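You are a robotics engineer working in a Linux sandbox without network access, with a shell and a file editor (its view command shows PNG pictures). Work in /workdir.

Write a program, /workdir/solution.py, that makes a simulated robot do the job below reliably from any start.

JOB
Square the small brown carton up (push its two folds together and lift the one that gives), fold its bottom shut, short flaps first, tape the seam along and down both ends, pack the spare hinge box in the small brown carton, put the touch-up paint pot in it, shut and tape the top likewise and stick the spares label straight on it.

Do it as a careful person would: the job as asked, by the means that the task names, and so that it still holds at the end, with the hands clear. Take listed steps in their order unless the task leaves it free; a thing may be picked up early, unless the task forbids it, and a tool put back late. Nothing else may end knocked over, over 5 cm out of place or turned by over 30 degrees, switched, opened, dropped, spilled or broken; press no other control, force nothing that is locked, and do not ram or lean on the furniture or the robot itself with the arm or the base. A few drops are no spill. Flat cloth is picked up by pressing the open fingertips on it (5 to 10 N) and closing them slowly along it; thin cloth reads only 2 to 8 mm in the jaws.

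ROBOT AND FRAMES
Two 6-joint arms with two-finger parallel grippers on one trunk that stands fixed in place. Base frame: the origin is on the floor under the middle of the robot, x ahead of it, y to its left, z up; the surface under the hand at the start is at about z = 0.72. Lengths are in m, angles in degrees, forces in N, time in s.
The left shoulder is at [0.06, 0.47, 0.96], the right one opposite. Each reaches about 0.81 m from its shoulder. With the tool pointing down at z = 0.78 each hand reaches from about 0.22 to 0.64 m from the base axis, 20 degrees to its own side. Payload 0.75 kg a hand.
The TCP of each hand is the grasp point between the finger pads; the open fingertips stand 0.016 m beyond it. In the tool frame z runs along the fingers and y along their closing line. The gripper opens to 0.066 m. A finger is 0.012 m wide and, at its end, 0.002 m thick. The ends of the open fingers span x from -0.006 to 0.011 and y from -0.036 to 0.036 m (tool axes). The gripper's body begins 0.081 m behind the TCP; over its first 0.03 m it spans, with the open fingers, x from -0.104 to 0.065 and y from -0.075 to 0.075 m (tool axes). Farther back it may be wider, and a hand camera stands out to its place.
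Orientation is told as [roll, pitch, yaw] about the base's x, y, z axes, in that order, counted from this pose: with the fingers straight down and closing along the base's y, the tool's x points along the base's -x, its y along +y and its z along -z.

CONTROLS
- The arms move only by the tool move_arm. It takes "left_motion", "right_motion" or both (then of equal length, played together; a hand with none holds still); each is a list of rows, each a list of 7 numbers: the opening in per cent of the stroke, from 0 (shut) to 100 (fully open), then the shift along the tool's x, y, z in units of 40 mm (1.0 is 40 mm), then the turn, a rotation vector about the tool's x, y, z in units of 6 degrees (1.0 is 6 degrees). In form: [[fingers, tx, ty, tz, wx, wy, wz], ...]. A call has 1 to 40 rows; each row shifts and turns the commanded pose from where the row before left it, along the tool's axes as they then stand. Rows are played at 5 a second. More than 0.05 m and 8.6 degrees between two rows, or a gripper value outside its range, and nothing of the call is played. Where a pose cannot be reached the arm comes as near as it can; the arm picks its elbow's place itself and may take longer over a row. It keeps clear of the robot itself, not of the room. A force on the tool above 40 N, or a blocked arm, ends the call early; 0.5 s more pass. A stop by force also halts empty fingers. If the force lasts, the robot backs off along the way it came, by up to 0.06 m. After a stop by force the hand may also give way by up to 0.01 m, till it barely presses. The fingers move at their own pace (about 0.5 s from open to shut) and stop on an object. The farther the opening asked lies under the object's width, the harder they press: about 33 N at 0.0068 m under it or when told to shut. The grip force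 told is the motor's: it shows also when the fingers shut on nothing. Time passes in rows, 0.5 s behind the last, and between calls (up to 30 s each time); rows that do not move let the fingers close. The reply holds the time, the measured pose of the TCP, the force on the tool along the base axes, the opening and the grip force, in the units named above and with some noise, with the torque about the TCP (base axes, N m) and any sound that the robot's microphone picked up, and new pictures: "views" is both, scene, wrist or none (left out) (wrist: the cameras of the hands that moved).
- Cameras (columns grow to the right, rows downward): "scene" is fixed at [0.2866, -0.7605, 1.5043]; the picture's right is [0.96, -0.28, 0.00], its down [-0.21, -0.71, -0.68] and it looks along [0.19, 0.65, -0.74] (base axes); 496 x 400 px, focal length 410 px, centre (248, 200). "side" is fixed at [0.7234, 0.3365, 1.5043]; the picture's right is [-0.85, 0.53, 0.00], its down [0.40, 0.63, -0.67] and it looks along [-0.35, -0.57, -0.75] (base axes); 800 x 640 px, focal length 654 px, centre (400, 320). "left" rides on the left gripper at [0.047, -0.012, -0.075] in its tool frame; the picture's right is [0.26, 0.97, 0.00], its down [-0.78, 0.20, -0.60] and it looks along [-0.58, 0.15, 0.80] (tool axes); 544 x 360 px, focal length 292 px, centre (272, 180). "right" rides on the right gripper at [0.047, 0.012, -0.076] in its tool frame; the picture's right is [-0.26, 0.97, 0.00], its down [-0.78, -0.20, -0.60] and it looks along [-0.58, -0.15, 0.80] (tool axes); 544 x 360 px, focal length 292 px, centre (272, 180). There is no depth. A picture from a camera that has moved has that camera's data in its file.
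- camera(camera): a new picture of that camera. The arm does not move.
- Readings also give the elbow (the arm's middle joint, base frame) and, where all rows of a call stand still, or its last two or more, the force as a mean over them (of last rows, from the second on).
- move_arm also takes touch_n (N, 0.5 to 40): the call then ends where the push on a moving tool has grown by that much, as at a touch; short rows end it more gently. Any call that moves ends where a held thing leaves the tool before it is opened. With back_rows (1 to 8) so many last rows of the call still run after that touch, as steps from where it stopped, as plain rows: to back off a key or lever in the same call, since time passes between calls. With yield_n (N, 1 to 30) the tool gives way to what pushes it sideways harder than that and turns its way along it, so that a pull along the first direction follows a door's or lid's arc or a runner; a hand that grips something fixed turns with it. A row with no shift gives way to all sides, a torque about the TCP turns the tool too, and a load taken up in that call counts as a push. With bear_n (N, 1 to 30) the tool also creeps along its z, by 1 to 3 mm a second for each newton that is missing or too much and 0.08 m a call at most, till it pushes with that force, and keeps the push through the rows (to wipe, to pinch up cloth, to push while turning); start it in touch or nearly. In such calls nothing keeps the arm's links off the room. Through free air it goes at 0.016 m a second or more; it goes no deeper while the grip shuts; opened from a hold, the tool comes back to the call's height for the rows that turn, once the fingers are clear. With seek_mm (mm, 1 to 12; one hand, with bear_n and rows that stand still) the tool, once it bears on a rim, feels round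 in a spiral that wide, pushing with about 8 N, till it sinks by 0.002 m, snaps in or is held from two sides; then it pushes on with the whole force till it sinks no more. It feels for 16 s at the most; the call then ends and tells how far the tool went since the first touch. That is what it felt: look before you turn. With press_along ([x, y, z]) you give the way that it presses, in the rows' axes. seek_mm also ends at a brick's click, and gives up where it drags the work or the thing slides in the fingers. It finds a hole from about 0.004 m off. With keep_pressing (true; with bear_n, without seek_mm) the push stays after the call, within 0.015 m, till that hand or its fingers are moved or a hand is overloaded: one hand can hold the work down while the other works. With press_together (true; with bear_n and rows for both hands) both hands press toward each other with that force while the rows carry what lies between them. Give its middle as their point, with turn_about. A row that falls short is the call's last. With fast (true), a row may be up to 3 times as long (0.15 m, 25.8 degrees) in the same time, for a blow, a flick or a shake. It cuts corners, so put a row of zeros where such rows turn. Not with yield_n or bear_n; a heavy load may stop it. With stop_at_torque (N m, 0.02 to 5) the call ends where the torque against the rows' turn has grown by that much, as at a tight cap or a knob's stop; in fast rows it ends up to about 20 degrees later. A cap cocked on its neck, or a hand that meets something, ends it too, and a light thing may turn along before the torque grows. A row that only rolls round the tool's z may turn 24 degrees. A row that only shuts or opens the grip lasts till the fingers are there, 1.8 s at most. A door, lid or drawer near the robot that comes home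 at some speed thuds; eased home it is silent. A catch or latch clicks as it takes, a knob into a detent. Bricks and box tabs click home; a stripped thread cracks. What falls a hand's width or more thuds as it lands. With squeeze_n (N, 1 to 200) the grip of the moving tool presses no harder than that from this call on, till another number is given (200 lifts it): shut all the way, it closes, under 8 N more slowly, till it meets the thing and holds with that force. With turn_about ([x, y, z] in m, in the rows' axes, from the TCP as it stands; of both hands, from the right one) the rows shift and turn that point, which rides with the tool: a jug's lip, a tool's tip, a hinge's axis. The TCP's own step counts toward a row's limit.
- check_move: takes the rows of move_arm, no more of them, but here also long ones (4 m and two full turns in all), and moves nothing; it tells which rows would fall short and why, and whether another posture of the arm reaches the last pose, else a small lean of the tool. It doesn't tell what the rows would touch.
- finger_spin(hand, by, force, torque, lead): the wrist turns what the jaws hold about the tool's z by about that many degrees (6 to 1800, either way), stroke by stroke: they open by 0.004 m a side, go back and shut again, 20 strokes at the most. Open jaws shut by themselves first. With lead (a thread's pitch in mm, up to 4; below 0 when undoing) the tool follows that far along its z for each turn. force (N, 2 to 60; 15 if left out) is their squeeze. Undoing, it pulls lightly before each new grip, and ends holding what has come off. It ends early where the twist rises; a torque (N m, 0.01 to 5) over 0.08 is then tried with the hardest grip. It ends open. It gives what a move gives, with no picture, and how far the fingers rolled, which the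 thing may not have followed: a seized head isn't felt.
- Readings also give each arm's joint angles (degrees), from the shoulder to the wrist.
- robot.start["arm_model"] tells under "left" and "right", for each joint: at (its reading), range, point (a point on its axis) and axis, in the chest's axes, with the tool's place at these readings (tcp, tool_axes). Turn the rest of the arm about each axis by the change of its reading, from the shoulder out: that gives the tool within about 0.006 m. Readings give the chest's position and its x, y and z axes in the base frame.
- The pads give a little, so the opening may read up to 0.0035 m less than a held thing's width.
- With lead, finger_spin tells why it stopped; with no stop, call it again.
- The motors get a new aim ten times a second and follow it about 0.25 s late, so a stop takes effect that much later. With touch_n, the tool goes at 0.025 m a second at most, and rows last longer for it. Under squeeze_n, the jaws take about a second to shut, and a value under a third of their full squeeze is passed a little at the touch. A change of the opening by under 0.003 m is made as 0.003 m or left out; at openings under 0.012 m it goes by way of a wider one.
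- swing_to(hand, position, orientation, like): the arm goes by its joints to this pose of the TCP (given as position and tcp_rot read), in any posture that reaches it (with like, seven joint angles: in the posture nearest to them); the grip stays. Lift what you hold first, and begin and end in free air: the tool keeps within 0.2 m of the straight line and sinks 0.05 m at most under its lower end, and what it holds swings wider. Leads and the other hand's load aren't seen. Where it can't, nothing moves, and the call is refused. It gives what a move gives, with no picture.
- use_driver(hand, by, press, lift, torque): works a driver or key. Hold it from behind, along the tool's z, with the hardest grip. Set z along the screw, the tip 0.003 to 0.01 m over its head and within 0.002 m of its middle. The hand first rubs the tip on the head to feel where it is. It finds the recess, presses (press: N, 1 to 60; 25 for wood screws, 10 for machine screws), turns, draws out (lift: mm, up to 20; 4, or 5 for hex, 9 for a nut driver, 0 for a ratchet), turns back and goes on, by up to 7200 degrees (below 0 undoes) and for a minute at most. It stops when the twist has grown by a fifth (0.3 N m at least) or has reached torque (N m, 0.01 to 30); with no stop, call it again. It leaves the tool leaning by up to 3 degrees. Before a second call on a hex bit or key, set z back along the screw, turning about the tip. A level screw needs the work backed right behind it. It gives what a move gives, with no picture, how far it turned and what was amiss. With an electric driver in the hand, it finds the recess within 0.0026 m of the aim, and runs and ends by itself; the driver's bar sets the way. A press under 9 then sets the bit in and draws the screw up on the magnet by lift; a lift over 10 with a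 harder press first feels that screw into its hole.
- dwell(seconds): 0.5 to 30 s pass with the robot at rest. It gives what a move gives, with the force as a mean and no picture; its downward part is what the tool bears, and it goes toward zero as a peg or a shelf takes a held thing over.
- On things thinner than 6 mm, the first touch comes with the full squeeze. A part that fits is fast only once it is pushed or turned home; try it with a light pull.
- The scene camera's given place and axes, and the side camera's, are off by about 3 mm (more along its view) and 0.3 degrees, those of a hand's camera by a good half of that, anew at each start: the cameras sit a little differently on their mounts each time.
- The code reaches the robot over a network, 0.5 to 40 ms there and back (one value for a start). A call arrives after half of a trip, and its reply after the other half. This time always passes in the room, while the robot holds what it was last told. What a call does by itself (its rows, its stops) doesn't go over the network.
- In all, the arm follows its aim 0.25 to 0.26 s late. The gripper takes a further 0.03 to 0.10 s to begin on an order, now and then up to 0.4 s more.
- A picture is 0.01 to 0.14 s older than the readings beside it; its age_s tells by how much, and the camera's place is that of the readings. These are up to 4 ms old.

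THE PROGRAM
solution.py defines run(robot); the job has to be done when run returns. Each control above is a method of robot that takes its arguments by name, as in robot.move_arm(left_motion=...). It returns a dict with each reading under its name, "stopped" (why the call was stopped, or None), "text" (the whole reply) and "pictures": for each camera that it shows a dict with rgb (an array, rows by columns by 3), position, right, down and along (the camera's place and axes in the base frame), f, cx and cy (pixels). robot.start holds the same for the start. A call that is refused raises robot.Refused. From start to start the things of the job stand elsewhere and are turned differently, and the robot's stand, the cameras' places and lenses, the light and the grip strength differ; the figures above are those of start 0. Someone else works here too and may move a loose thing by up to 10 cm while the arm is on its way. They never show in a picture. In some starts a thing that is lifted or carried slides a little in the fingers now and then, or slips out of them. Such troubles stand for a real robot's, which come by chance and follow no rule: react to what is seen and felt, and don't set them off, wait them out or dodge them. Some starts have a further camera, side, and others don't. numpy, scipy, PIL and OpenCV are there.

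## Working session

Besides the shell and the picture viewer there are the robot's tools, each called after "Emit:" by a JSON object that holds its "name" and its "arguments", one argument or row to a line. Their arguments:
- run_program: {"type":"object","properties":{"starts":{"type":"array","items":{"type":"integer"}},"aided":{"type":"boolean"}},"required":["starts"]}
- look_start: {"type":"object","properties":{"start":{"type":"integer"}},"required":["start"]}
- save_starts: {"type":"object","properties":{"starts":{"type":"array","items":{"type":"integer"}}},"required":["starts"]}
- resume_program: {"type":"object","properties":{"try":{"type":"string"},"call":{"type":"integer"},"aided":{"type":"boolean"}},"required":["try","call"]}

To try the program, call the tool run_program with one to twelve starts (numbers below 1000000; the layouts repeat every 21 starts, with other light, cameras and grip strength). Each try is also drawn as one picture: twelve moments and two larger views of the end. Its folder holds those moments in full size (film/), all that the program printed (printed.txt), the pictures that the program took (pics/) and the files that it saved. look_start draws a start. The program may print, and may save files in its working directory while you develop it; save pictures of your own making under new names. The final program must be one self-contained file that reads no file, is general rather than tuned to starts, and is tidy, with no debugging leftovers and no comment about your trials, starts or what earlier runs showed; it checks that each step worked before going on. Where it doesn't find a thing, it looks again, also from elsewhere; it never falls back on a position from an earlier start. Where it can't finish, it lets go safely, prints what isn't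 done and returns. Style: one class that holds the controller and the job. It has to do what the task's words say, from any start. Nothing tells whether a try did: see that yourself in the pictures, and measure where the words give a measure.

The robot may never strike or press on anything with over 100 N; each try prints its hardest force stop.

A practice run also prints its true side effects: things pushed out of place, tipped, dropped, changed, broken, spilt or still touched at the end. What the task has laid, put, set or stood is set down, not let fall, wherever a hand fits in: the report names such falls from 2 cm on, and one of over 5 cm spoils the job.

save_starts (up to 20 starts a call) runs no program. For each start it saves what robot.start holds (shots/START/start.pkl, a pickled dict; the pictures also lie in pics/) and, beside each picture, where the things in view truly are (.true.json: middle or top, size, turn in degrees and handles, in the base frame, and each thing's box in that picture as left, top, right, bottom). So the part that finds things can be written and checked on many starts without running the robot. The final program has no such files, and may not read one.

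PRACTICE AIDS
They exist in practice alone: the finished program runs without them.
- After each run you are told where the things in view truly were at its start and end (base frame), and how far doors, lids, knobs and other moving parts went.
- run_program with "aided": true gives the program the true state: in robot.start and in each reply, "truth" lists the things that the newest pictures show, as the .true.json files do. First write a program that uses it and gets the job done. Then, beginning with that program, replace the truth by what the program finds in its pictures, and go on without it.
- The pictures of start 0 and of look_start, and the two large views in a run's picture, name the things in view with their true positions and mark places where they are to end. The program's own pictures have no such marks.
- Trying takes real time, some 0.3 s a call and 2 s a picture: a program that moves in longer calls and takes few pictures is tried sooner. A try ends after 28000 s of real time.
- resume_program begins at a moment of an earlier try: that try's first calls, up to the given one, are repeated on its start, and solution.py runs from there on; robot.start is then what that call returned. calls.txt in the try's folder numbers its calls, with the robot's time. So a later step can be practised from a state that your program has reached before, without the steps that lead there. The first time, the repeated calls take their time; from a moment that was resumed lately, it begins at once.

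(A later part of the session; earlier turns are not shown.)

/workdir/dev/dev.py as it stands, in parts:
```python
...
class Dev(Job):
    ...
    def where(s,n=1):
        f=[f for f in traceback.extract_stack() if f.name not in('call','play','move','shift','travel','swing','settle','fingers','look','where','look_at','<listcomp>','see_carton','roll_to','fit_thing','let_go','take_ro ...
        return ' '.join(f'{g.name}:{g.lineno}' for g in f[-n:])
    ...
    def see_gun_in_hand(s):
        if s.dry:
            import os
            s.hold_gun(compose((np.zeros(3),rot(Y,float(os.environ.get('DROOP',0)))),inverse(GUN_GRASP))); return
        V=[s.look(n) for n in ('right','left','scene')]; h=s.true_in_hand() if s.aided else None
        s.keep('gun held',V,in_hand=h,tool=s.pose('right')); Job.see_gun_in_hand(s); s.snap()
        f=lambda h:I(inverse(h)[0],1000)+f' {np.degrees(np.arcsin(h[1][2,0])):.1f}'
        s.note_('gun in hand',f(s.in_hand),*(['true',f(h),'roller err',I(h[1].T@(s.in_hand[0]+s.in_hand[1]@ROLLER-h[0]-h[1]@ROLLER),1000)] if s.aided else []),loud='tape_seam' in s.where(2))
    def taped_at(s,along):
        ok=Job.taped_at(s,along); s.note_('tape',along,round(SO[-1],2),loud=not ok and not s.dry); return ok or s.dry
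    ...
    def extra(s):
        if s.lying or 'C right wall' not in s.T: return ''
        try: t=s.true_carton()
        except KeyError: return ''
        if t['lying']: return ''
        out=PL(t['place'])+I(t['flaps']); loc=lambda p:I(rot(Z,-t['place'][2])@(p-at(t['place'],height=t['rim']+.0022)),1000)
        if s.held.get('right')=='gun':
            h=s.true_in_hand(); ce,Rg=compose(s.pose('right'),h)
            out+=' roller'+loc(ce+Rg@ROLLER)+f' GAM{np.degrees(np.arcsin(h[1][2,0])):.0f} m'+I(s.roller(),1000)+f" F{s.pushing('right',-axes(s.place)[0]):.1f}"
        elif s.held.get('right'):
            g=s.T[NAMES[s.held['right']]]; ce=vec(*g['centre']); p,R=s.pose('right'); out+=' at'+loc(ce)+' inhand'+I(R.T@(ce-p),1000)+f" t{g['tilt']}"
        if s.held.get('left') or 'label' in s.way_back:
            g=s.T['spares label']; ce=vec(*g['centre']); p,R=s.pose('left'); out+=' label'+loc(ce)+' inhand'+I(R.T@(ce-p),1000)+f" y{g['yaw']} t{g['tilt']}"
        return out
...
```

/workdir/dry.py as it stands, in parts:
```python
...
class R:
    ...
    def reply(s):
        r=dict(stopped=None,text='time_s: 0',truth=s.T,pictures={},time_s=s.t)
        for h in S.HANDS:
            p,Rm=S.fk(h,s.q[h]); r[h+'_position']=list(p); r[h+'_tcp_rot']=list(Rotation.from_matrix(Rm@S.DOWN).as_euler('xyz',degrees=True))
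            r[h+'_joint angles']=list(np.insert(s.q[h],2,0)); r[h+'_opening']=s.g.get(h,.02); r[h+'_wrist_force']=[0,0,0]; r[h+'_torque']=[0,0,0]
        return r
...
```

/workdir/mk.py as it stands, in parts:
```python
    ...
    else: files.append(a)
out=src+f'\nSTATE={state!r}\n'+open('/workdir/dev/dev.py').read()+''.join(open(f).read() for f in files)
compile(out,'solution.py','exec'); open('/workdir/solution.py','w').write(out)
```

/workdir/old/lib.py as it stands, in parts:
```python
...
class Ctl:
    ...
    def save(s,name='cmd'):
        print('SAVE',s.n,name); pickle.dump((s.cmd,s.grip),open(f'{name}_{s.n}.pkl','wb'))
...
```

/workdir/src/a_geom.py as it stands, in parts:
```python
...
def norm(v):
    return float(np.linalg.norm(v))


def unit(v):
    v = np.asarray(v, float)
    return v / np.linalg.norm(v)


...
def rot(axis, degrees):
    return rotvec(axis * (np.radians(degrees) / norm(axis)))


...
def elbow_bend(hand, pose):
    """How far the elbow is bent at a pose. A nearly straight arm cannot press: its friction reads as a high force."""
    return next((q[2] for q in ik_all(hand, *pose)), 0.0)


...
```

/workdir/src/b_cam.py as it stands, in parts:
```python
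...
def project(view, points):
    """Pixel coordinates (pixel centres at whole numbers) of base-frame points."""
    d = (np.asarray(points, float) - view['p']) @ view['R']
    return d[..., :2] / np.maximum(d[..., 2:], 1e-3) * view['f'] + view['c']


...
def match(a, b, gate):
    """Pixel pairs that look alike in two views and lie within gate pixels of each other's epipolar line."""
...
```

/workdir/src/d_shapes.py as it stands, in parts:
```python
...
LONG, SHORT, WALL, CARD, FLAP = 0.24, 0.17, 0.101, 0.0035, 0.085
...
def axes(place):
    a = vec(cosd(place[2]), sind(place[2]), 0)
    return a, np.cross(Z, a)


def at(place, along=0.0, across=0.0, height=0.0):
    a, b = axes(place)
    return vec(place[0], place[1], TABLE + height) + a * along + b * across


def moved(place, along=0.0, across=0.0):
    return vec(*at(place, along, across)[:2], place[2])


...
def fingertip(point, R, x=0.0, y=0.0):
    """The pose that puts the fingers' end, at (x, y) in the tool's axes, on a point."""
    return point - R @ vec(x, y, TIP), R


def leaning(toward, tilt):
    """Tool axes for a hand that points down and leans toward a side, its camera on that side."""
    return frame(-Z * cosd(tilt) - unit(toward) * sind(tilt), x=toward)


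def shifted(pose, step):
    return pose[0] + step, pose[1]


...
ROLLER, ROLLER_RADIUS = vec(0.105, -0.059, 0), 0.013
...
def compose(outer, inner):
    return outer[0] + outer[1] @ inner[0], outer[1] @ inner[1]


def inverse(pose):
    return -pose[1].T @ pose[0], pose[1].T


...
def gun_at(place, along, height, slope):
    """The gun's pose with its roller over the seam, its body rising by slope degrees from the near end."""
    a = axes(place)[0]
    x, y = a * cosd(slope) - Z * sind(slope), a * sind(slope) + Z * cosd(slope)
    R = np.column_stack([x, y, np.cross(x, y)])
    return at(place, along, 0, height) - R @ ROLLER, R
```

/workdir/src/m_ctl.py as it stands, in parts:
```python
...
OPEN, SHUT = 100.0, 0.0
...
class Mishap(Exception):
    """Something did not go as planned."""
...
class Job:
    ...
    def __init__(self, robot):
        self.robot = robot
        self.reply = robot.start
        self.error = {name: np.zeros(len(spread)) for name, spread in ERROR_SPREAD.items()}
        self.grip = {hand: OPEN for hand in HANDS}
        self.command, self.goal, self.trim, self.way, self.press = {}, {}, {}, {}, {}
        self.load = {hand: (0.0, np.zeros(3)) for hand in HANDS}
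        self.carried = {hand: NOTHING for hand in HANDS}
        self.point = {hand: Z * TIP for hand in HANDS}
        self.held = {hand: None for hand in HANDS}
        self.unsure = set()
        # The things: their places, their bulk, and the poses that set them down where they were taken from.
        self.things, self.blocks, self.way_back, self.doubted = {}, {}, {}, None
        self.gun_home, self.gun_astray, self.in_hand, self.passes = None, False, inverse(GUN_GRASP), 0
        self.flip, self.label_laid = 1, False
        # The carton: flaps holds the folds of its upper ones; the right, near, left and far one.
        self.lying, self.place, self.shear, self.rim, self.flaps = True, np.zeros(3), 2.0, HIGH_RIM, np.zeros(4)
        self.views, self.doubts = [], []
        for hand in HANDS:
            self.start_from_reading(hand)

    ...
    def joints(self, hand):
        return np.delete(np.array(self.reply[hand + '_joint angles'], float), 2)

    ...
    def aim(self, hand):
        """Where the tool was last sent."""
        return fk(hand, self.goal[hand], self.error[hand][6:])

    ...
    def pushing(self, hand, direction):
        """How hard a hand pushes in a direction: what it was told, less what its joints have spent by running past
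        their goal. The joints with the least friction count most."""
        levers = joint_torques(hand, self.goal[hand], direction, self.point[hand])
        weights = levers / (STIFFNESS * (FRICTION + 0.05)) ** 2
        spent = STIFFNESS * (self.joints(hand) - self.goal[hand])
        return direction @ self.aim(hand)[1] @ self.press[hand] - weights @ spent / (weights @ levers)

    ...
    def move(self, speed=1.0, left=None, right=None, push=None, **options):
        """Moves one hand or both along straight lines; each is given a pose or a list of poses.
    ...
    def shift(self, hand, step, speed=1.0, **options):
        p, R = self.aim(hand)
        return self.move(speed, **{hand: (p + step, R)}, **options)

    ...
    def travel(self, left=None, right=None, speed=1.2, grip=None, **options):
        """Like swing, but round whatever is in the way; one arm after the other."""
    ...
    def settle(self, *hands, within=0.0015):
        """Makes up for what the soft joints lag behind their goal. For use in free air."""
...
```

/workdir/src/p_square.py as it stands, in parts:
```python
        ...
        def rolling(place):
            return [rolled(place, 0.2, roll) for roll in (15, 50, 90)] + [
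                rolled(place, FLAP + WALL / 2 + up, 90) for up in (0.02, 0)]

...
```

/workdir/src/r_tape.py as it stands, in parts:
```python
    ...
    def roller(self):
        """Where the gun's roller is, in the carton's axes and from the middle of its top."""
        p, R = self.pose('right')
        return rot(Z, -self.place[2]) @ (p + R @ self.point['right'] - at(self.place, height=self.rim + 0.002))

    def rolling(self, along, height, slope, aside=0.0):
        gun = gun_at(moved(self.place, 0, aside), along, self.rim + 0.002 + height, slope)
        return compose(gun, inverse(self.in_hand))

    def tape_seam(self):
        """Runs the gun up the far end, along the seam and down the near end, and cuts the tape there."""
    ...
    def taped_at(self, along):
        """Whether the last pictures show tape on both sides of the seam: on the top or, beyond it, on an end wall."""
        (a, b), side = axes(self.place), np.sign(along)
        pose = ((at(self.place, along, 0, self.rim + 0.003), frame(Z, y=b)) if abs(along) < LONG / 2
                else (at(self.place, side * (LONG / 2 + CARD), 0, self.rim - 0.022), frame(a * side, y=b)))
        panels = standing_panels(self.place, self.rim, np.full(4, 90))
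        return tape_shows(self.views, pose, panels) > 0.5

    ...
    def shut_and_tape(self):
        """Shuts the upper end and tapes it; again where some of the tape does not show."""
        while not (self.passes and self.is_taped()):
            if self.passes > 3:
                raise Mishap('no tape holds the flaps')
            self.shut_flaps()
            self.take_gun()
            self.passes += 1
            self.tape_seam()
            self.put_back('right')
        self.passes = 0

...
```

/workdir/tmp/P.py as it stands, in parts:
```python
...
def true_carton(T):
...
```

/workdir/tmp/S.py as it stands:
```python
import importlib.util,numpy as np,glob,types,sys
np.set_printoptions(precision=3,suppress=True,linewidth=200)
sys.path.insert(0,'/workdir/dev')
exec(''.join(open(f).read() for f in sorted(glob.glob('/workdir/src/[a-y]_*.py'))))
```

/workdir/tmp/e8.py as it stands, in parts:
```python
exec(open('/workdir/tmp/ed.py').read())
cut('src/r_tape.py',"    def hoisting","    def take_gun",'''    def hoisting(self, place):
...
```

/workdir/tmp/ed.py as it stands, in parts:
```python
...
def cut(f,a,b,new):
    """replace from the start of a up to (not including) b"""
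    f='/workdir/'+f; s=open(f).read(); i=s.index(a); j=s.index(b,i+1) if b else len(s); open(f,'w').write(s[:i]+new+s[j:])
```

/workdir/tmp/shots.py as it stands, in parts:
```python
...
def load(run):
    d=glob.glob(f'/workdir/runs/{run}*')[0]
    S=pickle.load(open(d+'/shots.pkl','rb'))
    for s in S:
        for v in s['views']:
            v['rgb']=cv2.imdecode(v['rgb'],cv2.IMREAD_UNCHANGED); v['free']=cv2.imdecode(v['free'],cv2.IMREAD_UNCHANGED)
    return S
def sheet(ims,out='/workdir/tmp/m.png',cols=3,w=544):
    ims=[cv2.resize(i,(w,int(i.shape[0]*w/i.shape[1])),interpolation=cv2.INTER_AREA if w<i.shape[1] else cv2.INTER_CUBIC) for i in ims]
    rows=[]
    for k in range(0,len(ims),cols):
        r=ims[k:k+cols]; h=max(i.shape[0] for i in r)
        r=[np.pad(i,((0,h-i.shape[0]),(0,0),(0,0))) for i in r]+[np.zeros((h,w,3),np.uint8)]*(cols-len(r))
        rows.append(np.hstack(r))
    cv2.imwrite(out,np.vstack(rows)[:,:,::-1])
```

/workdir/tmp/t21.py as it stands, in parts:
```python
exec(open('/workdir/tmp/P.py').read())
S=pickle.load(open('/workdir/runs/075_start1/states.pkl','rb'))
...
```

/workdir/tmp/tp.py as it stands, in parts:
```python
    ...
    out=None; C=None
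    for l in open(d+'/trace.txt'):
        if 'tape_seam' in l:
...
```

```bash
cd /workdir && cat src/d_shapes.py src/e_fit.py tmp/P.py
```

```text
# ------------------------------------------------------------------ the carton

# A place on the table is (x, y, heading). The lying carton's is the middle of the wall that it lies on,
# heading from its bottom to its top; the standing carton's is its middle, heading along its seam.
LONG, SHORT, WALL, CARD, FLAP = 0.24, 0.17, 0.101, 0.0035, 0.085
# How high the walls reach when the carton stands on its open flaps, and on its shut bottom.
HIGH_RIM, LOW_RIM = 0.1865, 0.103


def axes(place):
    a = vec(cosd(place[2]), sind(place[2]), 0)
    return a, np.cross(Z, a)


def at(place, along=0.0, across=0.0, height=0.0):
    a, b = axes(place)
    return vec(place[0], place[1], TABLE + height) + a * along + b * across


def moved(place, along=0.0, across=0.0):
    return vec(*at(place, along, across)[:2], place[2])


def tube_panels(middle, R, shear, flaps):
    """The carton's walls and flaps as (corner, side, side), in the middle of the card's thickness.

    R's x runs along the tube, its y along the first long wall, its z from that wall's middle into the tube.
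    flaps: for both ends, how far each wall's flap is folded in.
    """
    slant = vec(0, -cosd(shear), sind(shear)) * SHORT
    corners = [Y * LONG / 2, -Y * LONG / 2, -Y * LONG / 2 + slant, Y * LONG / 2 + slant]
    panels = []
    for k in range(4):
        start, side = corners[k], corners[(k + 1) % 4] - corners[k]
        run = unit(side)
        out = np.cross(X, run)
        start = start + out * CARD / 2
        panels.append((start - X * WALL / 2, side, X * WALL))
        for end, folds in zip((-1, 1), flaps):
            hinge = start + run * 0.001 + X * end * (WALL / 2 - CARD * (k % 2))
            panels.append((hinge, side - run * 0.002, (X * end * cosd(folds[k]) - out * sind(folds[k])) * FLAP))
    panels = np.array(panels) @ R.T
    panels[:, 0] += middle
    return panels


def lying_panels(place, shear):
    return tube_panels(at(place, height=CARD), rot(Z, place[2]), shear, np.zeros((2, 4)))


def standing_panels(place, rim, flaps, shear=90.0):
    """flaps: how far the upper ones are folded in; the right, near, left and far one."""
    a, b = axes(place)
    middle = at(place, SHORT / 2 * cosd(shear), -SHORT / 2 * sind(shear), rim - WALL / 2)
    return tube_panels(middle, frame(b, x=Z), shear, (np.full(4, 90.0 if rim < WALL + FLAP / 2 else 0.0), flaps))


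def balls_on(panels, radius=0.002):
    """Small balls all over some panels."""
    grid = np.array([(1, u, v) for u in np.linspace(0, 1, 6) for v in (0, 0.5, 1)])
    points = (grid @ panels).reshape(-1, 3)
    return np.column_stack([points, np.full(len(points), radius)])


# ------------------------------------------------------------------ hand poses

def fingertip(point, R, x=0.0, y=0.0):
    """The pose that puts the fingers' end, at (x, y) in the tool's axes, on a point."""
    return point - R @ vec(x, y, TIP), R


def leaning(toward, tilt):
    """Tool axes for a hand that points down and leans toward a side, its camera on that side."""
    return frame(-Z * cosd(tilt) - unit(toward) * sind(tilt), x=toward)


def shifted(pose, step):
    return pose[0] + step, pose[1]


def backed(pose, by):
    return shifted(pose, -pose[1][:, 2] * by)


def both(poses, change, *arguments):
    return {hand: change(pose, *arguments) for hand, pose in poses.items()}


def ways(*stops):
    """Each hand's list of poses, from a list of {hand: pose}."""
    return {hand: [stop[hand] for stop in stops] for hand in stops[0]}


def places_between(start, end, n):
    return [start + (end - start) * k / n for k in range(n + 1)]


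def balls_at(pose, opening=0.066):
    return placed_balls(pose, hand_balls(opening))


# The other things as blocks (middle, size) in the axes of their places.
BULK = {
    'box': [((0, 0, 0.021), (0.085, 0.052, 0.042))],
    'pot': [((0, 0, 0.028), (0.05, 0.05, 0.056))],
    'gun': [((0, 0, 0.029), (0.1, 0.108, 0.058)), ((0.079, -0.044, 0.029), (0.08, 0.055, 0.058)),
            ((-0.121, -0.027, 0.025), (0.137, 0.022, 0.05))],
    'feeder': [((0, 0.0264, 0.0375), (0.12, 0.118, 0.075)), ((0, -0.045, 0.075), (0.076, 0.026, 0.004))],
    'leaflet': [((0, 0.0125 * k, 0.033 + 0.066 * k), (0.42, 0.193 - 0.025 * k, 0.066)) for k in range(4)],
}


# The tape gun's axes, from the middle of its roll: x away from its handle, y away from its roller, z up as it lies.
GUN_HEIGHT = 0.029
ROLLER, ROLLER_RADIUS = vec(0.105, -0.059, 0), 0.013
GUN_GRASP = vec(-0.082, -0.027, -0.006), frame([sind(38), 0, -cosd(38)], y=-Y)
HANDLE = np.array([(x, y, 0.0165) for x, y in ((-0.125, -0.037), (-0.06, -0.037), (-0.06, -0.017), (-0.125, -0.017))])
GUN_BALLS = np.array([(0, 0, 0, 0.06), (0.105, -0.059, 0, 0.03), (0.064, -0.039, 0, 0.03),
                      (-0.166, -0.027, 0, 0.025), (-0.096, -0.027, 0, 0.025)])
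NOTHING = np.zeros((0, 4))


def compose(outer, inner):
    return outer[0] + outer[1] @ inner[0], outer[1] @ inner[1]


def inverse(pose):
    return -pose[1].T @ pose[0], pose[1].T


def placed_balls(pose, balls):
    return np.column_stack([pose[0] + balls[:, :3] @ pose[1].T, balls[:, 3]])


def gun_at(place, along, height, slope):
    """The gun's pose with its roller over the seam, its body rising by slope degrees from the near end."""
    a = axes(place)[0]
    x, y = a * cosd(slope) - Z * sind(slope), a * sind(slope) + Z * cosd(slope)
    R = np.column_stack([x, y, np.cross(x, y)])
    return at(place, along, 0, height) - R @ ROLLER, R


# ------------------------------------------------------------------ fitting shapes to pictures

# A shape is (edges, panels): the segments that show as edges, and the parallelograms that may hide them.
TURNS = 12
CHANNELS = np.array([(1 / 3, 1 / 3, 1 / 3), (1.5, -1.5, 0), (0, 1, -1)], np.float32)


def edge_maps(view, level):
    """For each direction, how much more like a straight edge each pixel is than its surroundings.
    The picture is halved level times."""
    if ('edges', level) not in view:
        rgb, free = view['rgb'].astype(np.float32), cv2.erode(view['free'], np.ones((5, 5)))
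        for _ in range(level):
            rgb, free = cv2.pyrDown(rgb), free[::2, ::2]
        smooth = cv2.GaussianBlur(cv2.transform(np.log(rgb + 20), CHANNELS), (0, 0), 0.6)
        gx, gy = cv2.Sobel(smooth, -1, 1, 0), cv2.Sobel(smooth, -1, 0, 1)
        v, u = np.mgrid[-5:6, -5:6]
        maps = []
        for k in range(TURNS):
            c, s = float(cosd(180 * k / TURNS)), float(sind(180 * k / TURNS))
            streak = np.exp(-((u * c + v * s) / 3.8) ** 2 - ((v * c - u * s) / 0.8) ** 2)
            across = cv2.filter2D(gy * c - gx * s, -1, streak / streak.sum())
            maps.append(cv2.GaussianBlur(cv2.transform(across * across, np.ones((1, 3))), (0, 0), 1.2))
        strongest = np.max(maps, axis=0)
        scale = cv2.dilate(strongest, np.ones((5, 5))) + 8 * np.percentile(strongest[free > 0], 30) + 1e-4
        maps = [m / scale for m in maps]
        maps = np.array([(m - cv2.blur(m, (15, 15))) * free * 127 for m in maps]).astype(np.int8)
        view['edges', level] = np.pad(maps, ((0, 0), (1, 1), (1, 1))), np.pad(free, 1)
    return view['edges', level]


def pieces(edges, length):
    """The edges cut into pieces: their middles, and their spans from end to end."""
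    spans = edges[:, 1] - edges[:, 0]
    counts = np.maximum(np.round(np.linalg.norm(spans, axis=1) / length), 1).astype(int)
    which = np.repeat(np.arange(len(edges)), counts)
    share = (np.arange(len(which)) - (np.cumsum(counts) - counts)[which] + 0.5) / counts[which]
    return edges[which, 0] + spans[which] * share[:, None], spans[which] / counts[which, None]


def in_sight(eye, points, panels):
    """Which points no panel hides from an eye."""
    normals = np.cross(panels[:, 1], panels[:, 2])
    normals /= np.linalg.norm(normals, axis=1, keepdims=True)
    own_axes = np.linalg.inv(np.stack([panels[:, 1], panels[:, 2], normals], axis=1))
    start, ends = (eye - panels[:, :1]) @ own_axes, (points - panels[:, :1]) @ own_axes
    behind = (start[..., 2] * ends[..., 2] < 0) & (np.abs(ends[..., 2]) > 0.0015)
    hits = start + (ends - start) * (start[..., 2] / np.where(behind, start[..., 2] - ends[..., 2], 1))[..., None]
    return ~(behind & (np.abs(hits[..., :2] - 0.5).max(-1) < 0.5)).any(0)


def support(views, shape, shifts, blur):
    """How well the pictures show a shape's edges, within about blur metres, at each of some shifts;
    and how much of the edges is in view there."""
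    edges, panels = shape
    scores, amounts = np.zeros(len(shifts)), np.zeros(len(shifts))
    for view in views:
        pixel = np.percentile(np.linalg.norm(edges - view['p'], axis=2), 20) / view['f']
        middles, spans = pieces(edges, max(8 * pixel, 1.5 * blur))
        seen = in_sight(view['p'], middles, panels) & ((middles - view['p']) @ view['R'][:, 2] > 0.03)
        if not seen.any():
            continue
        points = middles[seen]
        runs = project(view, points + spans[seen] / 2) - project(view, points - spans[seen] / 2)
        turns = np.round(np.arctan2(runs[:, 1], runs[:, 0]) / np.pi * TURNS).astype(int) % TURNS
        weights = np.float32(np.minimum(np.hypot(*runs.T), 20))
        level = int(np.clip(np.round(np.log2(blur / pixel / 2.6)), 0, 3))
        maps, free = edge_maps(view, level)
        d = np.float32((points - view['p']) @ view['R']) + np.float32(shifts @ view['R'])[:, None]
        zoom = np.float32(view['f'] / 2 ** level) / np.maximum(d[..., 2], 0.01)
        u, v = (np.clip(d[..., k] * zoom + np.float32(view['c'][k] / 2 ** level + 1.5), 0, free.shape[1 - k] - 1)
                .astype(np.int32) for k in (0, 1))
        scores += maps[turns, v, u] @ weights / 127
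        amounts += free[v, u] @ weights
    return scores, amounts


def fit(views, shape_of, guess, spans, steps, plane=(X, Y)):
    """The numbers within guess +- spans at which a shape fits the pictures best, and how well: 1 is perfect.
    The first two numbers shift the shape along the plane's axes."""
    def scan(centre, spans, steps):
        ranges = [np.arange(-round(span / step), round(span / step) + 1) * step for span, step in zip(spans, steps)]
        shifts, found = np.array(list(itertools.product(*ranges[:2]))), []
        for rest in itertools.product(*ranges[2:]):
            scores, amounts = support(views, shape_of(centre + (0, 0, *rest)), shifts @ np.array(plane), steps[0])
            k = scores.argmax()
            found.append((scores[k], centre + (*shifts[k], *rest), scores[k] / (amounts[k] + 100)))
        return sorted(found, key=lambda one: -one[0])

    def refined(one, fractions):
        for fraction in fractions:
            one = scan(one[1], steps * fraction * (2, 2, *[1] * (len(steps) - 2)), steps * fraction)[0]
        return one

    steps, starts = np.array(steps, float), []
    for one in scan(np.array(guess, float), spans, steps):
        if len(starts) < 4 and all((np.abs(one[1] - other[1]) > 1.5 * steps).any() for other in starts):
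            starts.append(one)
    best = max((refined(one, (1 / 2, 1 / 3)) for one in starts), key=lambda one: one[0])
    return refined(best, (1 / 4, 1 / 8, 1 / 8))[1:]


def rims(panels):
    """The four edges of each panel: the one at its corner and first side, the opposite one, and the two others."""
    corners = np.array([(1, 0, 0), (1, 1, 0), (1, 0, 1), (1, 1, 1)]) @ panels
    return corners[:, [(0, 1), (2, 3), (0, 2), (1, 3)]]


def carton_shape(panels):
    """The walls' creases, the flaps' free edges but for a shut seam, and the creases of the flaps that are folded."""
    edges = rims(panels).reshape(4, 3, 4, 2, 3)
    walls, flaps = panels[::3], panels.reshape(4, 3, 3, 3)[:, 1:]
    folded = np.abs(np.einsum('ki,kfi->kf', walls[:, 2], flaps[:, :, 2])) < WALL * FLAP * cosd(20)
    seam = folded[0] & folded[2] & np.array([True, False, True, False])[:, None]
    return np.vstack([edges[:, 0, 2], edges[:, 1:, 2:].reshape(-1, 2, 3), edges[:, 1:, 1][~seam], edges[:, 1:, 0][folded]]), panels


def flap_fold(views, place, rim, flaps, shear, k):
    """How far the standing carton's upper flap k is folded in, and how well its edges show."""
    def trial(fold, blur):
        panels = standing_panels(place, rim, np.where(np.arange(4) == k, fold, flaps), shear)
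        scores, amounts = support(views, (rims(panels[[3 * k + 2]])[0, 1:], panels), np.zeros((1, 3)), blur)
        return scores[0], fold, scores[0] / (amounts[0] + 100)
    rough = max(trial(fold, 0.005) for fold in range(-21, 140 if k % 2 else 100, 3))[1]
    return max(trial(fold, 0.002) for fold in range(rough - 3, rough + 4))[1:]


def cuboid(middle, size):
    corner, sides = np.array(middle) - np.array(size) / 2, np.diag(size)
    panels = np.array([(corner + far * sides[k], sides[k - 1], sides[k - 2]) for k in range(3) for far in (0, 1)])
    return rims(panels)[:, :2].reshape(-1, 2, 3), panels


def drum(x, y, radius, *heights, n=24):
    """An upright cylinder with a circle at each of the heights."""
    ring = np.array([(x + radius * cosd(a), y + radius * sind(a), 0) for a in np.linspace(0, 360, n + 1)])
    low, high = Z * (min(heights) - 0.001), Z * max(heights)
    edges = [(a + Z * height, b + Z * height) for a, b in zip(ring, ring[1:]) for height in heights]
    ring = ring[::n // 12]
    panels = [(a + low, b - a, high - low) for a, b in zip(ring, ring[1:])]
    panels += [(a + high, b - a, c - a) for a, b, c in zip(ring, ring[1:], ring[7:])]
    return np.array(edges), np.array(panels)


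def joined(*shapes):
    return tuple(np.vstack(parts) for parts in zip(*shapes))


def posed(shape, pose):
    panels = shape[1] @ pose[1].T
    panels[:, 0] += pose[0]
    return shape[0] @ pose[1].T + pose[0], panels


def sheet_of(corner, side, other_side):
    panels = np.array([(corner, side, other_side)])
    return rims(panels)[0], panels


# The things in the axes of their places, from the table up.
SHAPES = {
    'box': cuboid((0, 0, 0.021), (0.085, 0.052, 0.042)),
    'pot': joined(drum(0, 0, 0.0255, 0.046, 0.056), drum(0, 0, 0.0245, 0)),
    'gun': joined(drum(0, 0, 0.054, 0.006, 0.054, n=48), drum(0, 0, 0.0375, 0.054),
                  sheet_of((-0.1865, -0.037, 0.046), X * 0.123, Y * 0.02), drum(0.104, -0.06, 0.012, 0.056, n=12)),
    'feeder': joined(sheet_of((-0.038, -0.057, 0.075), X * 0.076, Y * 0.114), cuboid((0, 0.028, 0.036), (0.11, 0.11, 0.072))),
    'leaflet': sheet_of((-0.21, -0.0965, 0.002), X * 0.42, vec(0, 0.134, 0.263)),
}


LABEL = sheet_of((-0.057, -0.038, 0), X * 0.114, Y * 0.076)
# How far a thing may be turned: at first, and between two looks; and in what steps that is tried.
TURNED = {'box': (90, 90, 15), 'pot': (0, 0, 1), 'gun': (180, 48, 8), 'feeder': (180, 48, 12), 'leaflet': (48, 0, 4)}
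ALL_OVER, MOVED = ((0.56, -0.26), (0.3, 0.54)), (0.132, 0.132)


def shape_at(name, place):
    return posed(SHAPES[name], (at(place), rot(Z, place[2])))


def red_outline(view):
    """The pixels round the largest red patch of a picture, but for those on the picture's border."""
    red, green, blue = np.moveaxis(np.log(cv2.GaussianBlur(view['rgb'].astype(np.float32), (0, 0), 1.2) + 12), 2, 0)
    mask = cv2.morphologyEx(np.uint8(red - green - np.abs(green - blue) > 0.38), cv2.MORPH_OPEN, np.ones((15, 15)))
    outlines = cv2.findContours(mask, cv2.RETR_EXTERNAL, cv2.CHAIN_APPROX_NONE)[0]
    outline = max(outlines, key=cv2.contourArea, default=np.zeros((0, 1, 2)))[:, 0]
    return outline[(outline[:, 1] > 0) & (outline[:, 1] < len(mask) - 1)]


def snapped(view, pixels, normals, reach):
    """Pixels moved along their normals, by up to reach, onto the steepest step in the picture."""
    offsets, rgb = np.arange(-reach, reach + 0.1, 0.25), cv2.GaussianBlur(view['rgb'].astype(np.float32), (0, 0), 0.8)
    lines = [(pixels + normals[:, ::-1] * (-aside, aside))[:, None] + normals[:, None] * offsets[:, None]
             for aside in (-3, -1.5, 0, 1.5, 3)]
    profiles = sum(cv2.remap(rgb, np.float32(line), None, cv2.INTER_CUBIC) for line in lines)
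    k = np.linalg.norm(profiles[:, 4:] - profiles[:, :-4], axis=2).argmax(1) + 2
    return (pixels + normals * offsets[k, None])[(k > 2) & (k < len(offsets) - 3)]


def gun_in_hand(view, tool):
    """The gun's pose in the tool's axes, from its red handle between the fingers; or None.
    It may have turned about the closing line, and slid."""
    def in_hand(x):
        return compose((vec(x[0], x[3], x[1]), rot(Y, x[2])), inverse(GUN_GRASP))

    def beyond(x):
        """How far each pixel of the outline lies outside the handle's sides and end, and their normals."""
        p, R = compose(tool, in_hand(x))
        corners = project(view, p + HANDLE @ R.T)
        normals = np.array([unit((b - a)[::-1] * (-1, 1)) for a, b in zip(corners, corners[1:])])
        return np.einsum('pki,ki->pk', outline[:, None] - corners[:3], normals), normals

    def misses(x):
        return np.concatenate([beyond(x)[0].max(1), x / spread])

    outline, x, spread = red_outline(view), vec(0, 0, -6, 0), vec(0.01, 0.01, 10, 0.002)
    for scales, reach in (((20, 4, 1.5), 6), ((2, 0.7), 3), ((2, 0.7), 0)):
        for scale in scales:
            x = least_squares(misses, x, x_scale=spread, loss='cauchy', f_scale=scale).x
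        out, normals = beyond(x)
        if np.sum(np.abs(out.max(1)) < 3) < 150:
            return None
        if reach:
            normals, straight = normals[out.argmax(1)], np.sort(out, axis=1)[:, 1] < -12
            outline = snapped(view, (outline - normals * out.max(1)[:, None])[straight], normals[straight], reach)
    return in_hand(x)


def colour_at(view, points, panels):
    """The middling colour of some points in a picture, as logarithms; not a number unless most are in view."""
    pixels = np.round(project(view, points)).astype(int)
    seen = in_sight(view['p'], points, panels) & (pixels >= 0).all(1) & (pixels < view['free'].shape[::-1]).all(1)
    u, v = pixels[seen].T
    colours = view['rgb'][v, u][view['free'][v, u] > 0]
    return np.log(np.median(colours, axis=0) + 4) if len(colours) > 0.6 * len(points) else np.full(3, np.nan)


def tape_shows(views, pose, panels):
    """How much more orange a face of the carton is on both sides of the seam than farther from it.
    The pose lies on the seam, with its y across it and its z out of the face."""
    patch = np.array([(x, y, 0) for x in (-0.004, 0, 0.004) for y in (-0.002, 0, 0.002)])
    gains = [0.0]
    for view in views:
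        if pose[1][:, 2] @ unit(view['p'] - pose[0]) > 0.2:
            orange = np.array([colour_at(view, pose[0] + (patch + Y * y) @ pose[1].T, panels) @ (1, 0, -1)
                               for y in (-0.007, 0.007, -0.055, 0.055)])
            gains.append(orange[:2].min() - np.fmin(*orange[2:]))
    return np.nanmax(gains)
exec(open('/workdir/tmp/S.py').read())
import time,pickle,os
sys.path.insert(0,'/workdir/tmp')
from shots import load,sheet
NAMES=dict(box='spare hinge box',pot='touch-up paint pot',gun='red tape gun',feeder='spares label',leaflet='carton leaflet')
def I(v,k=1): return '['+' '.join(str(int(round(x*k))) for x in v)+']'
def PL(p): return I((p[0]*1000,p[1]*1000,*p[2:]))
def true_carton(T):
    C=T['C']; shear=T['C left wall']['now']
    if C['tilt']<30 or C['tilt']>150: return dict(lying=True,place=vec(*C['centre'][:2],wrap(C['yaw']+90)),shear=shear)
    g=lambda k:vec(*T['C '+k]['centre']); l,r=g('left wall'),g('right wall'); m=(l+r)/2
    a=(r-l)*vec(1,1,0); sign=1 if a[0]-a[1]>0 else -1; a=a*sign
    up='bottom' if g('back bottom flap')[2]>g('back top flap')[2] else 'top'
    side=lambda k:(g('back wall')-m)@np.cross(Z,a)>0
    order=['back' if not side(0) else 'front','left' if sign>0 else 'right','back' if side(0) else 'front','right' if sign>0 else 'left']
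    return dict(lying=False,place=vec(*m[:2],heading(a)),shear=shear,rim=HIGH_RIM if m[2]>.82 else LOW_RIM,flaps=vec(*[T[f'C {k} {up} flap']['now'] for k in order]))
def draw(v,shapes,zoom=1):
    im=cv2.resize(v['rgb'],None,fx=zoom,fy=zoom,interpolation=cv2.INTER_CUBIC)
    for sh,col in zip(shapes,[(0,255,0),(255,0,255),(0,255,255),(255,255,0),(255,0,0),(0,0,255)]*3):
        m,s=pieces(sh[0],.006); k=in_sight(v['p'],m,sh[1])&((m-v['p'])@v['R'][:,2]>.02)
        for u in (project(v,m[k])+.5)*zoom-.5:
            if abs(u).max()<5000: cv2.circle(im,tuple(np.int32(np.round(u))),1 if zoom>1 else 0,col,-1)
    return im
def true_thing(T,name):
    t=T[NAMES[name]]; p=vec(*t['centre'][:2],t['yaw']); return moved(p,.036,.009) if name=='gun' else p
def thing_err(T,name,x):
    e=x-true_thing(T,name); e[2]=wrap(e[2],dict(box=180,pot=1).get(name,360)); return e
def job(s):
    j=Job.__new__(Job); j.__dict__.update(things={},blocks={},lying=True,shear=2.,held=dict(left=None,right=None)); j.__dict__.update({k:v for k,v in s['state'].items() if v is not None}); return j
```

```bash
cd /workdir && cat tmp/shots.py && cat > tmp/tails.py <<'E'
#!/usr/bin/env python3
"""tails.py run [n ...] : rectified near wall / top / far wall at each tape check"""
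exec(open('/workdir/tmp/P.py').read())
import re,glob
def rect(v,origin,ex,ey,w,h,res=.001):
    u,vv=np.meshgrid(np.arange(w),np.arange(h))
    P=origin+u[...,None]*ex*res+vv[...,None]*ey*res
    px=project(v,P.reshape(-1,3)).reshape(h,w,2).astype(np.float32)
    return cv2.remap(v['rgb'],px,None,cv2.INTER_LINEAR)
rows=[]
for run in sys.argv[1:]:
    run,*ns=run.split(':')
    d=glob.glob(f'/workdir/runs/{run}*')[0]
    checks={}
    for l in open(d+'/trace.txt'):
        m=re.match(r'#(\d+) tape (\S+) (\S+)',l)
        if m: checks.setdefault(int(m[1]),[]).append(m[3])
    for s in load(d.split('/')[-1]):
        if s['kind']=='carton' and s['n'] in checks and len(checks[s['n']])==7 and (not ns or str(s['n']) in ns):
            t=true_carton(s['T']); pl,rim=t['place'],t['rim']; a,b=axes(pl); ims=[]
            for origin,ex,ey,w,h,nrm in ((at(pl,-LONG/2-CARD,.06,rim+.01),-b,-Z,120,110,-a),(at(pl,-.135,.055,rim+.003),a,-b,270,110,Z),(at(pl,LONG/2+CARD,-.06,rim+.01),b,-Z,120,110,a)):
                c=origin+ex*w/2000+ey*h/2000
                v=max(s['views'],key=lambda v:nrm@unit(v['p']-c)/norm(v['p']-c))
                ims.append(rect(v,origin,ex,ey,w,h))
            im=np.hstack(ims); im=np.clip(im*(150/np.percentile(im,80)),0,255).astype(np.uint8)
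            cv2.putText(im,f"{run[4:]} #{s['n']} "+' '.join(checks[s['n']][i] for i in (0,1,6)),(125,12),0,.4,(255,255,255),1)
            rows.append(im)
if len(rows)%2: rows.append(rows[0]*0)
im=np.vstack([np.hstack(rows[i:i+2]) for i in range(0,len(rows),2)])
from PIL import Image
Image.fromarray(cv2.resize(im,None,fx=1.4,fy=1.4,interpolation=cv2.INTER_CUBIC)).save('/workdir/tmp/m.png')
E
python3 tmp/tails.py 078_start4 079_start8 078_start6 079_start9 079_start10 079_start12
```

```text
import pickle,glob,cv2,numpy as np
def load(run):
    d=glob.glob(f'/workdir/runs/{run}*')[0]
    S=pickle.load(open(d+'/shots.pkl','rb'))
    for s in S:
        for v in s['views']:
            v['rgb']=cv2.imdecode(v['rgb'],cv2.IMREAD_UNCHANGED); v['free']=cv2.imdecode(v['free'],cv2.IMREAD_UNCHANGED)
    return S
def sheet(ims,out='/workdir/tmp/m.png',cols=3,w=544):
    ims=[cv2.resize(i,(w,int(i.shape[0]*w/i.shape[1])),interpolation=cv2.INTER_AREA if w<i.shape[1] else cv2.INTER_CUBIC) for i in ims]
    rows=[]
    for k in range(0,len(ims),cols):
        r=ims[k:k+cols]; h=max(i.shape[0] for i in r)
        r=[np.pad(i,((0,h-i.shape[0]),(0,0),(0,0))) for i in r]+[np.zeros((h,w,3),np.uint8)]*(cols-len(r))
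        rows.append(np.hstack(r))
    cv2.imwrite(out,np.vstack(rows)[:,:,::-1])
```

View /workdir/tmp/m.png

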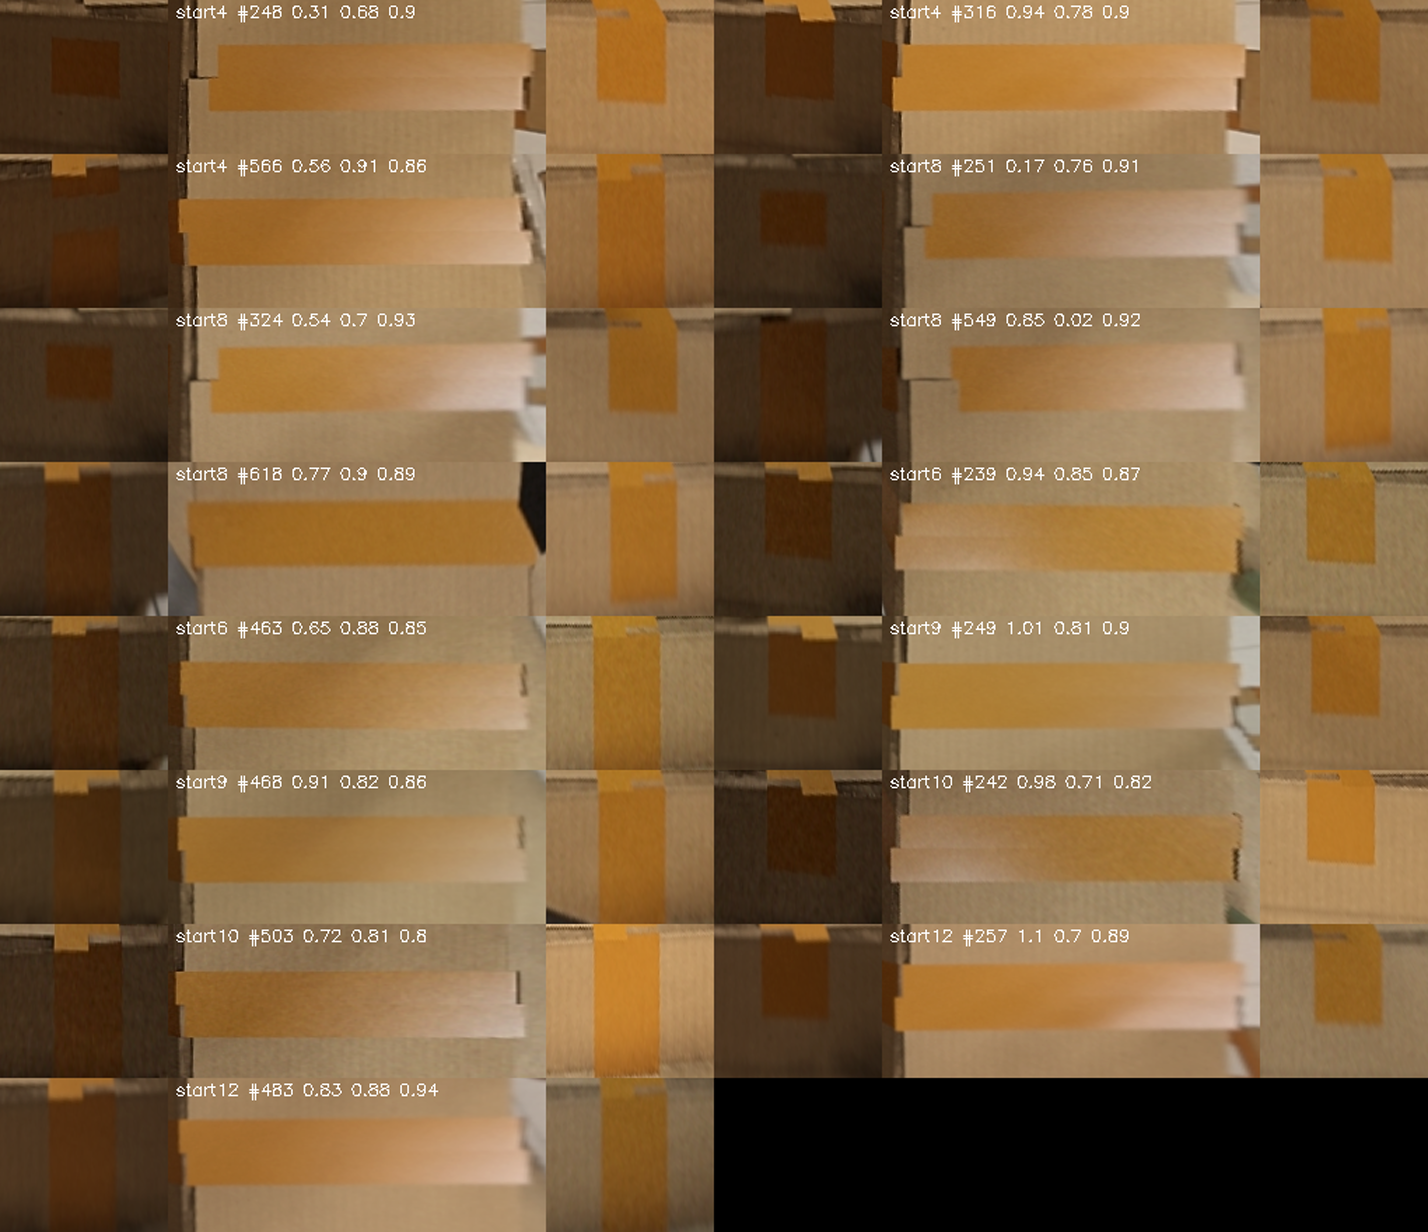

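```bash
cd /workdir && cat tmp/ed.py && cat > tmp/e9.py <<'E'
exec(open('/workdir/tmp/ed.py').read())
f='/workdir/src/r_tape.py'; s=open(f).read()
i,j=s.index('    def rolling(self'),s.index('    def taped_at(')
s=s[:i]+'''    def rolling(self, along, height, slope):
        """The tool's pose that puts the roller at a place over the seam."""
        gun = gun_at(moved(self.place, 0, self.aside), along, self.rim + 0.002 + height, slope)
        return compose(gun, inverse(self.in_hand))

    def roll_to(self, stops, force, speed=0.3, **options):
        """Moves the roller through some stops, and steers it back over the seam. Tells whether the tape was cut."""
        self.move(speed, right=[self.rolling(*stop) for stop in stops], push=dict(right=force), **options)
        self.aside = np.clip(self.aside - 0.6 * self.roller()[1], -0.012, 0.012)
        return 'snap' in self.reply['text']

    def bear_on(self, stop, direction, wanted, force):
        """The tape takes only under a firm push, and the soft arm and grip give back some of what they are told.
        Tells the force to ask for to get the wanted one."""
        for _ in range(4):
            lack = wanted - self.pushing('right', direction)
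            if lack < 0.4:
                break
            force = min(force + 1.2 * lack, 2 * wanted)
            self.roll_to([stop], direction * force, rest=3)
        return force

    def tape_far_end(self):
        """Runs the roller up the far end wall and onto the top."""
        a, r, wall = axes(self.place)[0], ROLLER_RADIUS, END + ROLLER_RADIUS
        self.aside = 0.0
        steep = next((slope for slope in (104, 101, 98) if elbow_bend('right', self.rolling(wall, -0.03, slope)) > 70), 95)
        stops = (END + 0.04, 0.03, 90), (END + 0.03, -0.04, steep), (0, r, 75), (-wall, -0.05, 35)
        self.travel(right=[self.rolling(*stop) for stop in stops], speed=0.8, rest=2)
        self.see_gun_in_hand()
        self.move(0.5, right=self.rolling(*stops[1]))
        self.settle('right')
        self.move(push=dict(left=-Z * 10), rest=1)
        self.roll_to([(wall, -0.04, steep)], a * 0)
        self.roll_to([(wall, -0.04, steep)], -a * 6, rest=3)
        force = self.bear_on((wall, -0.04, steep), -a, 6, 6)
        self.roll_to([(wall, -0.002, steep)], -a * force)
        low = np.clip(-self.roller()[2], 0, 0.015)
        if low > 0.005:
            self.roll_to([(wall, low - 0.002, steep)], -a * force)
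        along = END + r * 0.3
        self.roll_to([(END + r * 0.8, r * 0.6 + low, steep - 4), (along, r + low + 0.004, steep - 8)], -a * 2.5, 0.15)
        # The tape drags on the roller, which has to be past the edge before it presses.
        for _ in range(6):
            if self.roller()[0] > END - 0.011:
                along, low = along - 0.006, low + np.clip(r + 0.003 - self.roller()[2], 0, 0.004)
                self.roll_to([(along, r + low + 0.004, steep - 10)], -a * 2.5)
        self.roll_to([(along - 0.005, r, 84)], -Z * 9 - a * 2.5, rest=2)
        if self.roller()[2] < 0.002:
            raise Mishap('the roller has dropped off the far edge')
        self.roll_to([(END - 0.04, r, 78)], -Z * 11 - a)

    def hold_beside_seam(self):
        """The roller now keeps the flaps down: the left hand makes way and holds the carton beside the seam."""
        b = axes(self.place)[1]
        hold = fingertip(at(self.place, 0, 0.062, self.rim + 0.002), leaning(rot(Z, 30) @ b, 45), x=0.005)
        self.shift('left', Z * 0.025, 0.3, push=dict(left=b * 0))
        self.move(0.6, left=shifted(hold, Z * 0.025), grip=dict(left=SHUT))
        self.move(0.3, left=hold)
        self.move(push=dict(left=-Z * 9), rest=3)

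    def tape_along(self):
        """Runs the roller along the seam, and lays the gun back for the near end."""
        a, force = axes(self.place)[0], 11
        for along, slope in ((0.04, 78), (0, 78), (-0.04, 75), (-0.075, 62), (-0.097, 48), (-0.115, 38)):
            lag = self.goal['right'][0] - self.joints('right')[0]
            self.trim['right'][0] = np.clip(self.trim['right'][0] + 0.8 * lag, -3, 3)
            self.roll_to([(along, ROLLER_RADIUS, slope)], -Z * force - a)
            if slope < 70:
                force = self.bear_on((along, ROLLER_RADIUS, slope), -Z, 7, force)

    def tape_near_end(self):
        """Runs the roller over the near edge and down the end wall, and tilts the gun till its blade cuts."""
        (a, b), r, wall = axes(self.place), ROLLER_RADIUS, -END - ROLLER_RADIUS
        top = min(self.roller()[2], 0.006)
        self.roll_to([(-END, r, 37), (-END - r * 0.8, r * 0.5, 35), (wall - 0.002, -0.008, 34)], -Z * 3 - a, 0.15)
        for past in (0.012, 0.022, 0.032):
            if self.roller()[2] > top - 0.01:
                self.roll_to([(wall - past, -0.008, 34)], -Z * 3 - a, 0.15)
        if self.roller()[2] > top - 0.01:
            raise Mishap('the roller does not get over the near edge')
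        self.trim['right'][0] = 0
        self.roll_to([(wall, -0.008, 34)], a * 5.5, 0.2, rest=4)
        force = self.bear_on((wall, -0.008, 34), a, 5.8, 5.5)
        for depth in (0.02, 0.03, 0.04, 0.05):
            self.roll_to([(wall, -depth, 34)], a * force - Z * 2, 0.2)
        for slope in (43, 48, 53, 58, 64):
            if self.roll_to([(wall, -0.05, slope)], a * force, 0.4, rest=1):
                break
        self.roll_to([(-END - 0.04, -0.04, slope), (-END - 0.06, 0.08, 60)], a * 0, 0.45)
        hold = self.aim('left')
        self.move(0.5, left=[shifted(hold, Z * 0.03), shifted(hold, Z * 0.1 + b * 0.06)], push=dict(left=a * 0))

'''+s[j:]
s=s.replace('''            self.tape_seam()
''','''            self.tape_far_end()
            self.hold_beside_seam()
            self.tape_along()
            self.tape_near_end()
''').replace('side * (LONG / 2 + CARD)','side * END')
open(f,'w').write(s)
f='/workdir/src/d_shapes.py'; s=open(f).read()
s=s.replace("0.101, 0.0035, 0.085\n","0.101, 0.0035, 0.085\nEND = LONG / 2 + CARD\n"); open(f,'w').write(s)
f='/workdir/src/m_ctl.py'; s=open(f).read()
s=s.replace("self.flip, self.label_laid = 1, False","self.flip, self.label_laid, self.aside = 1, False, 0.0"); open(f,'w').write(s)
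f='/workdir/dev/dev.py'; s=open(f).read()
s=s.replace('''[0]):.1f}"''','''[0]):.1f} Z{s.pushing('right',-Z):.1f}/{-(s.aim('right')[1]@s.press['right'])[2]:.0f} B{np.degrees(np.arcsin(-Rg[2,0])):.0f}"''').replace("'tape_seam' in s.where(2)","'tape_far' in s.where(2)").replace("'roll_to',","'roll_to','bear_on',")
open(f,'w').write(s)
E
python3 tmp/e9.py; grep -n "\bEND\b" src/*.py | grep -v r_tape; for r in 079_start8 078_start4 079_start9; do grep -n "tape_seam:1844" runs/$r/trace.txt | cut -c1-50; done; sed -n 1,40p src/p_square.py
```

```text
def sub(f,a,b,n=1):
    f='/workdir/'+f; s=open(f).read(); assert s.count(a)>=1,(f,a[:60]); assert n==0 or s.count(a)==1,('many',f,a[:60]); open(f,'w').write(s.replace(a,b))
def cut(f,a,b,new):
    """replace from the start of a up to (not including) b"""
    f='/workdir/'+f; s=open(f).read(); i=s.index(a); j=s.index(b,i+1) if b else len(s); open(f,'w').write(s[:i]+new+s[j:])
src/d_shapes.py:8:END = LONG / 2 + CARD
227:#222 tape_seam:1844 C[298 -156 856] -28 t90 w8
308:#295 tape_seam:1844 C[299 -154 856] -27 t90 w8
547:#521 tape_seam:1844 C[339 -167 772] 146 t90 w8
621:#589 tape_seam:1844 C[341 -169 772] 147 t90 w8
206:#218 tape_seam:1844 C[307 -153 856] -24 t90 w8
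281:#286 tape_seam:1844 C[307 -151 856] -24 t90 w8
534:#535 tape_seam:1844 C[336 -165 772] 145 t90 w8
211:#220 tape_seam:1844 C[310 -148 856] -26 t90 w8
439:#441 tape_seam:1844 C[347 -166 772] 147 t90 w8

    # ----- squaring up

    @staticmethod
    def backstop(place, off=0.0, height=0.0, roll=0.0):
        """The shut left fingers at the lying carton's left fold."""
        a, b = axes(place)
        R = rot(Z, 20) @ frame(-Z * cosd(40) - b * sind(40), x=-a) @ rot(Z, roll)
        return fingertip(at(place, -0.015, LONG / 2 + off, height), R, x=0.005, y=0.002)

    @staticmethod
    def straddle(place, across, height, tilt, finger):
        """The open right fingers astride the right fold; finger is -1 for the outer one and 1 for the inner."""
        a, b = axes(place)
        return fingertip(at(place, -0.01, across, height), frame(b * sind(tilt) - Z * cosd(tilt), x=-a), y=0.034 * finger)

    def lifter(self, place, radius, rise, tilt=32):
        """The outer right fingertip's edge on the right fold, as that swings about the nearest crease."""
        return self.straddle(place, -LONG / 2 - radius * cosd(rise) - 0.001, CARD + radius * sind(rise) - 0.0005, tilt, -1)

    def squaring_place(self):
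        """Where the flat carton and the hands at its folds have the most room."""
        def bulk(place):
            return [balls_on(lying_panels(place, 2)), balls_on(lying_panels(moved(place, 0, 0.012), 85)),
                    balls_at(self.backstop(place, 0.012), 0), balls_at(self.lifter(place, SHORT + 0.012, 0)),
                    balls_at(self.straddle(place, -LONG / 2 - SHORT - 0.02, 0.03, 30, -1))]
        return self.roomiest(vec(0.335, -0.06, 0), bulk, (0, 0.015), np.arange(-8, 5) / 100, (0, -4, 4))

    def drag_flat(self, to):
        """Slides the flat carton to a place under the fingertips of both hands."""
        def hands(place, up=0.0):
            turn = rot(Z, place[2])
            return {'left': fingertip(at(place, -0.02, 0.085, 0.008 + up), leaning(turn @ vec(-0.6, 1, 0), 22), x=0.005),
                    'right': fingertip(at(place, -0.02, -0.2, 0.011 + up), turn @ DOWN)}

        def path(via):
            return places_between(self.place, via, 2)[1:] + places_between(via, to, 3)[1:]

        vias = [(self.place + to) / 2] + [moved(self.place, -0.02, side) for side in (0.015, -0.015)]
        via = max(vias, key=lambda via: sum(min(self.gap([balls_on(lying_panels(p, 2))]), 0.01) for p in path(via)))
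```

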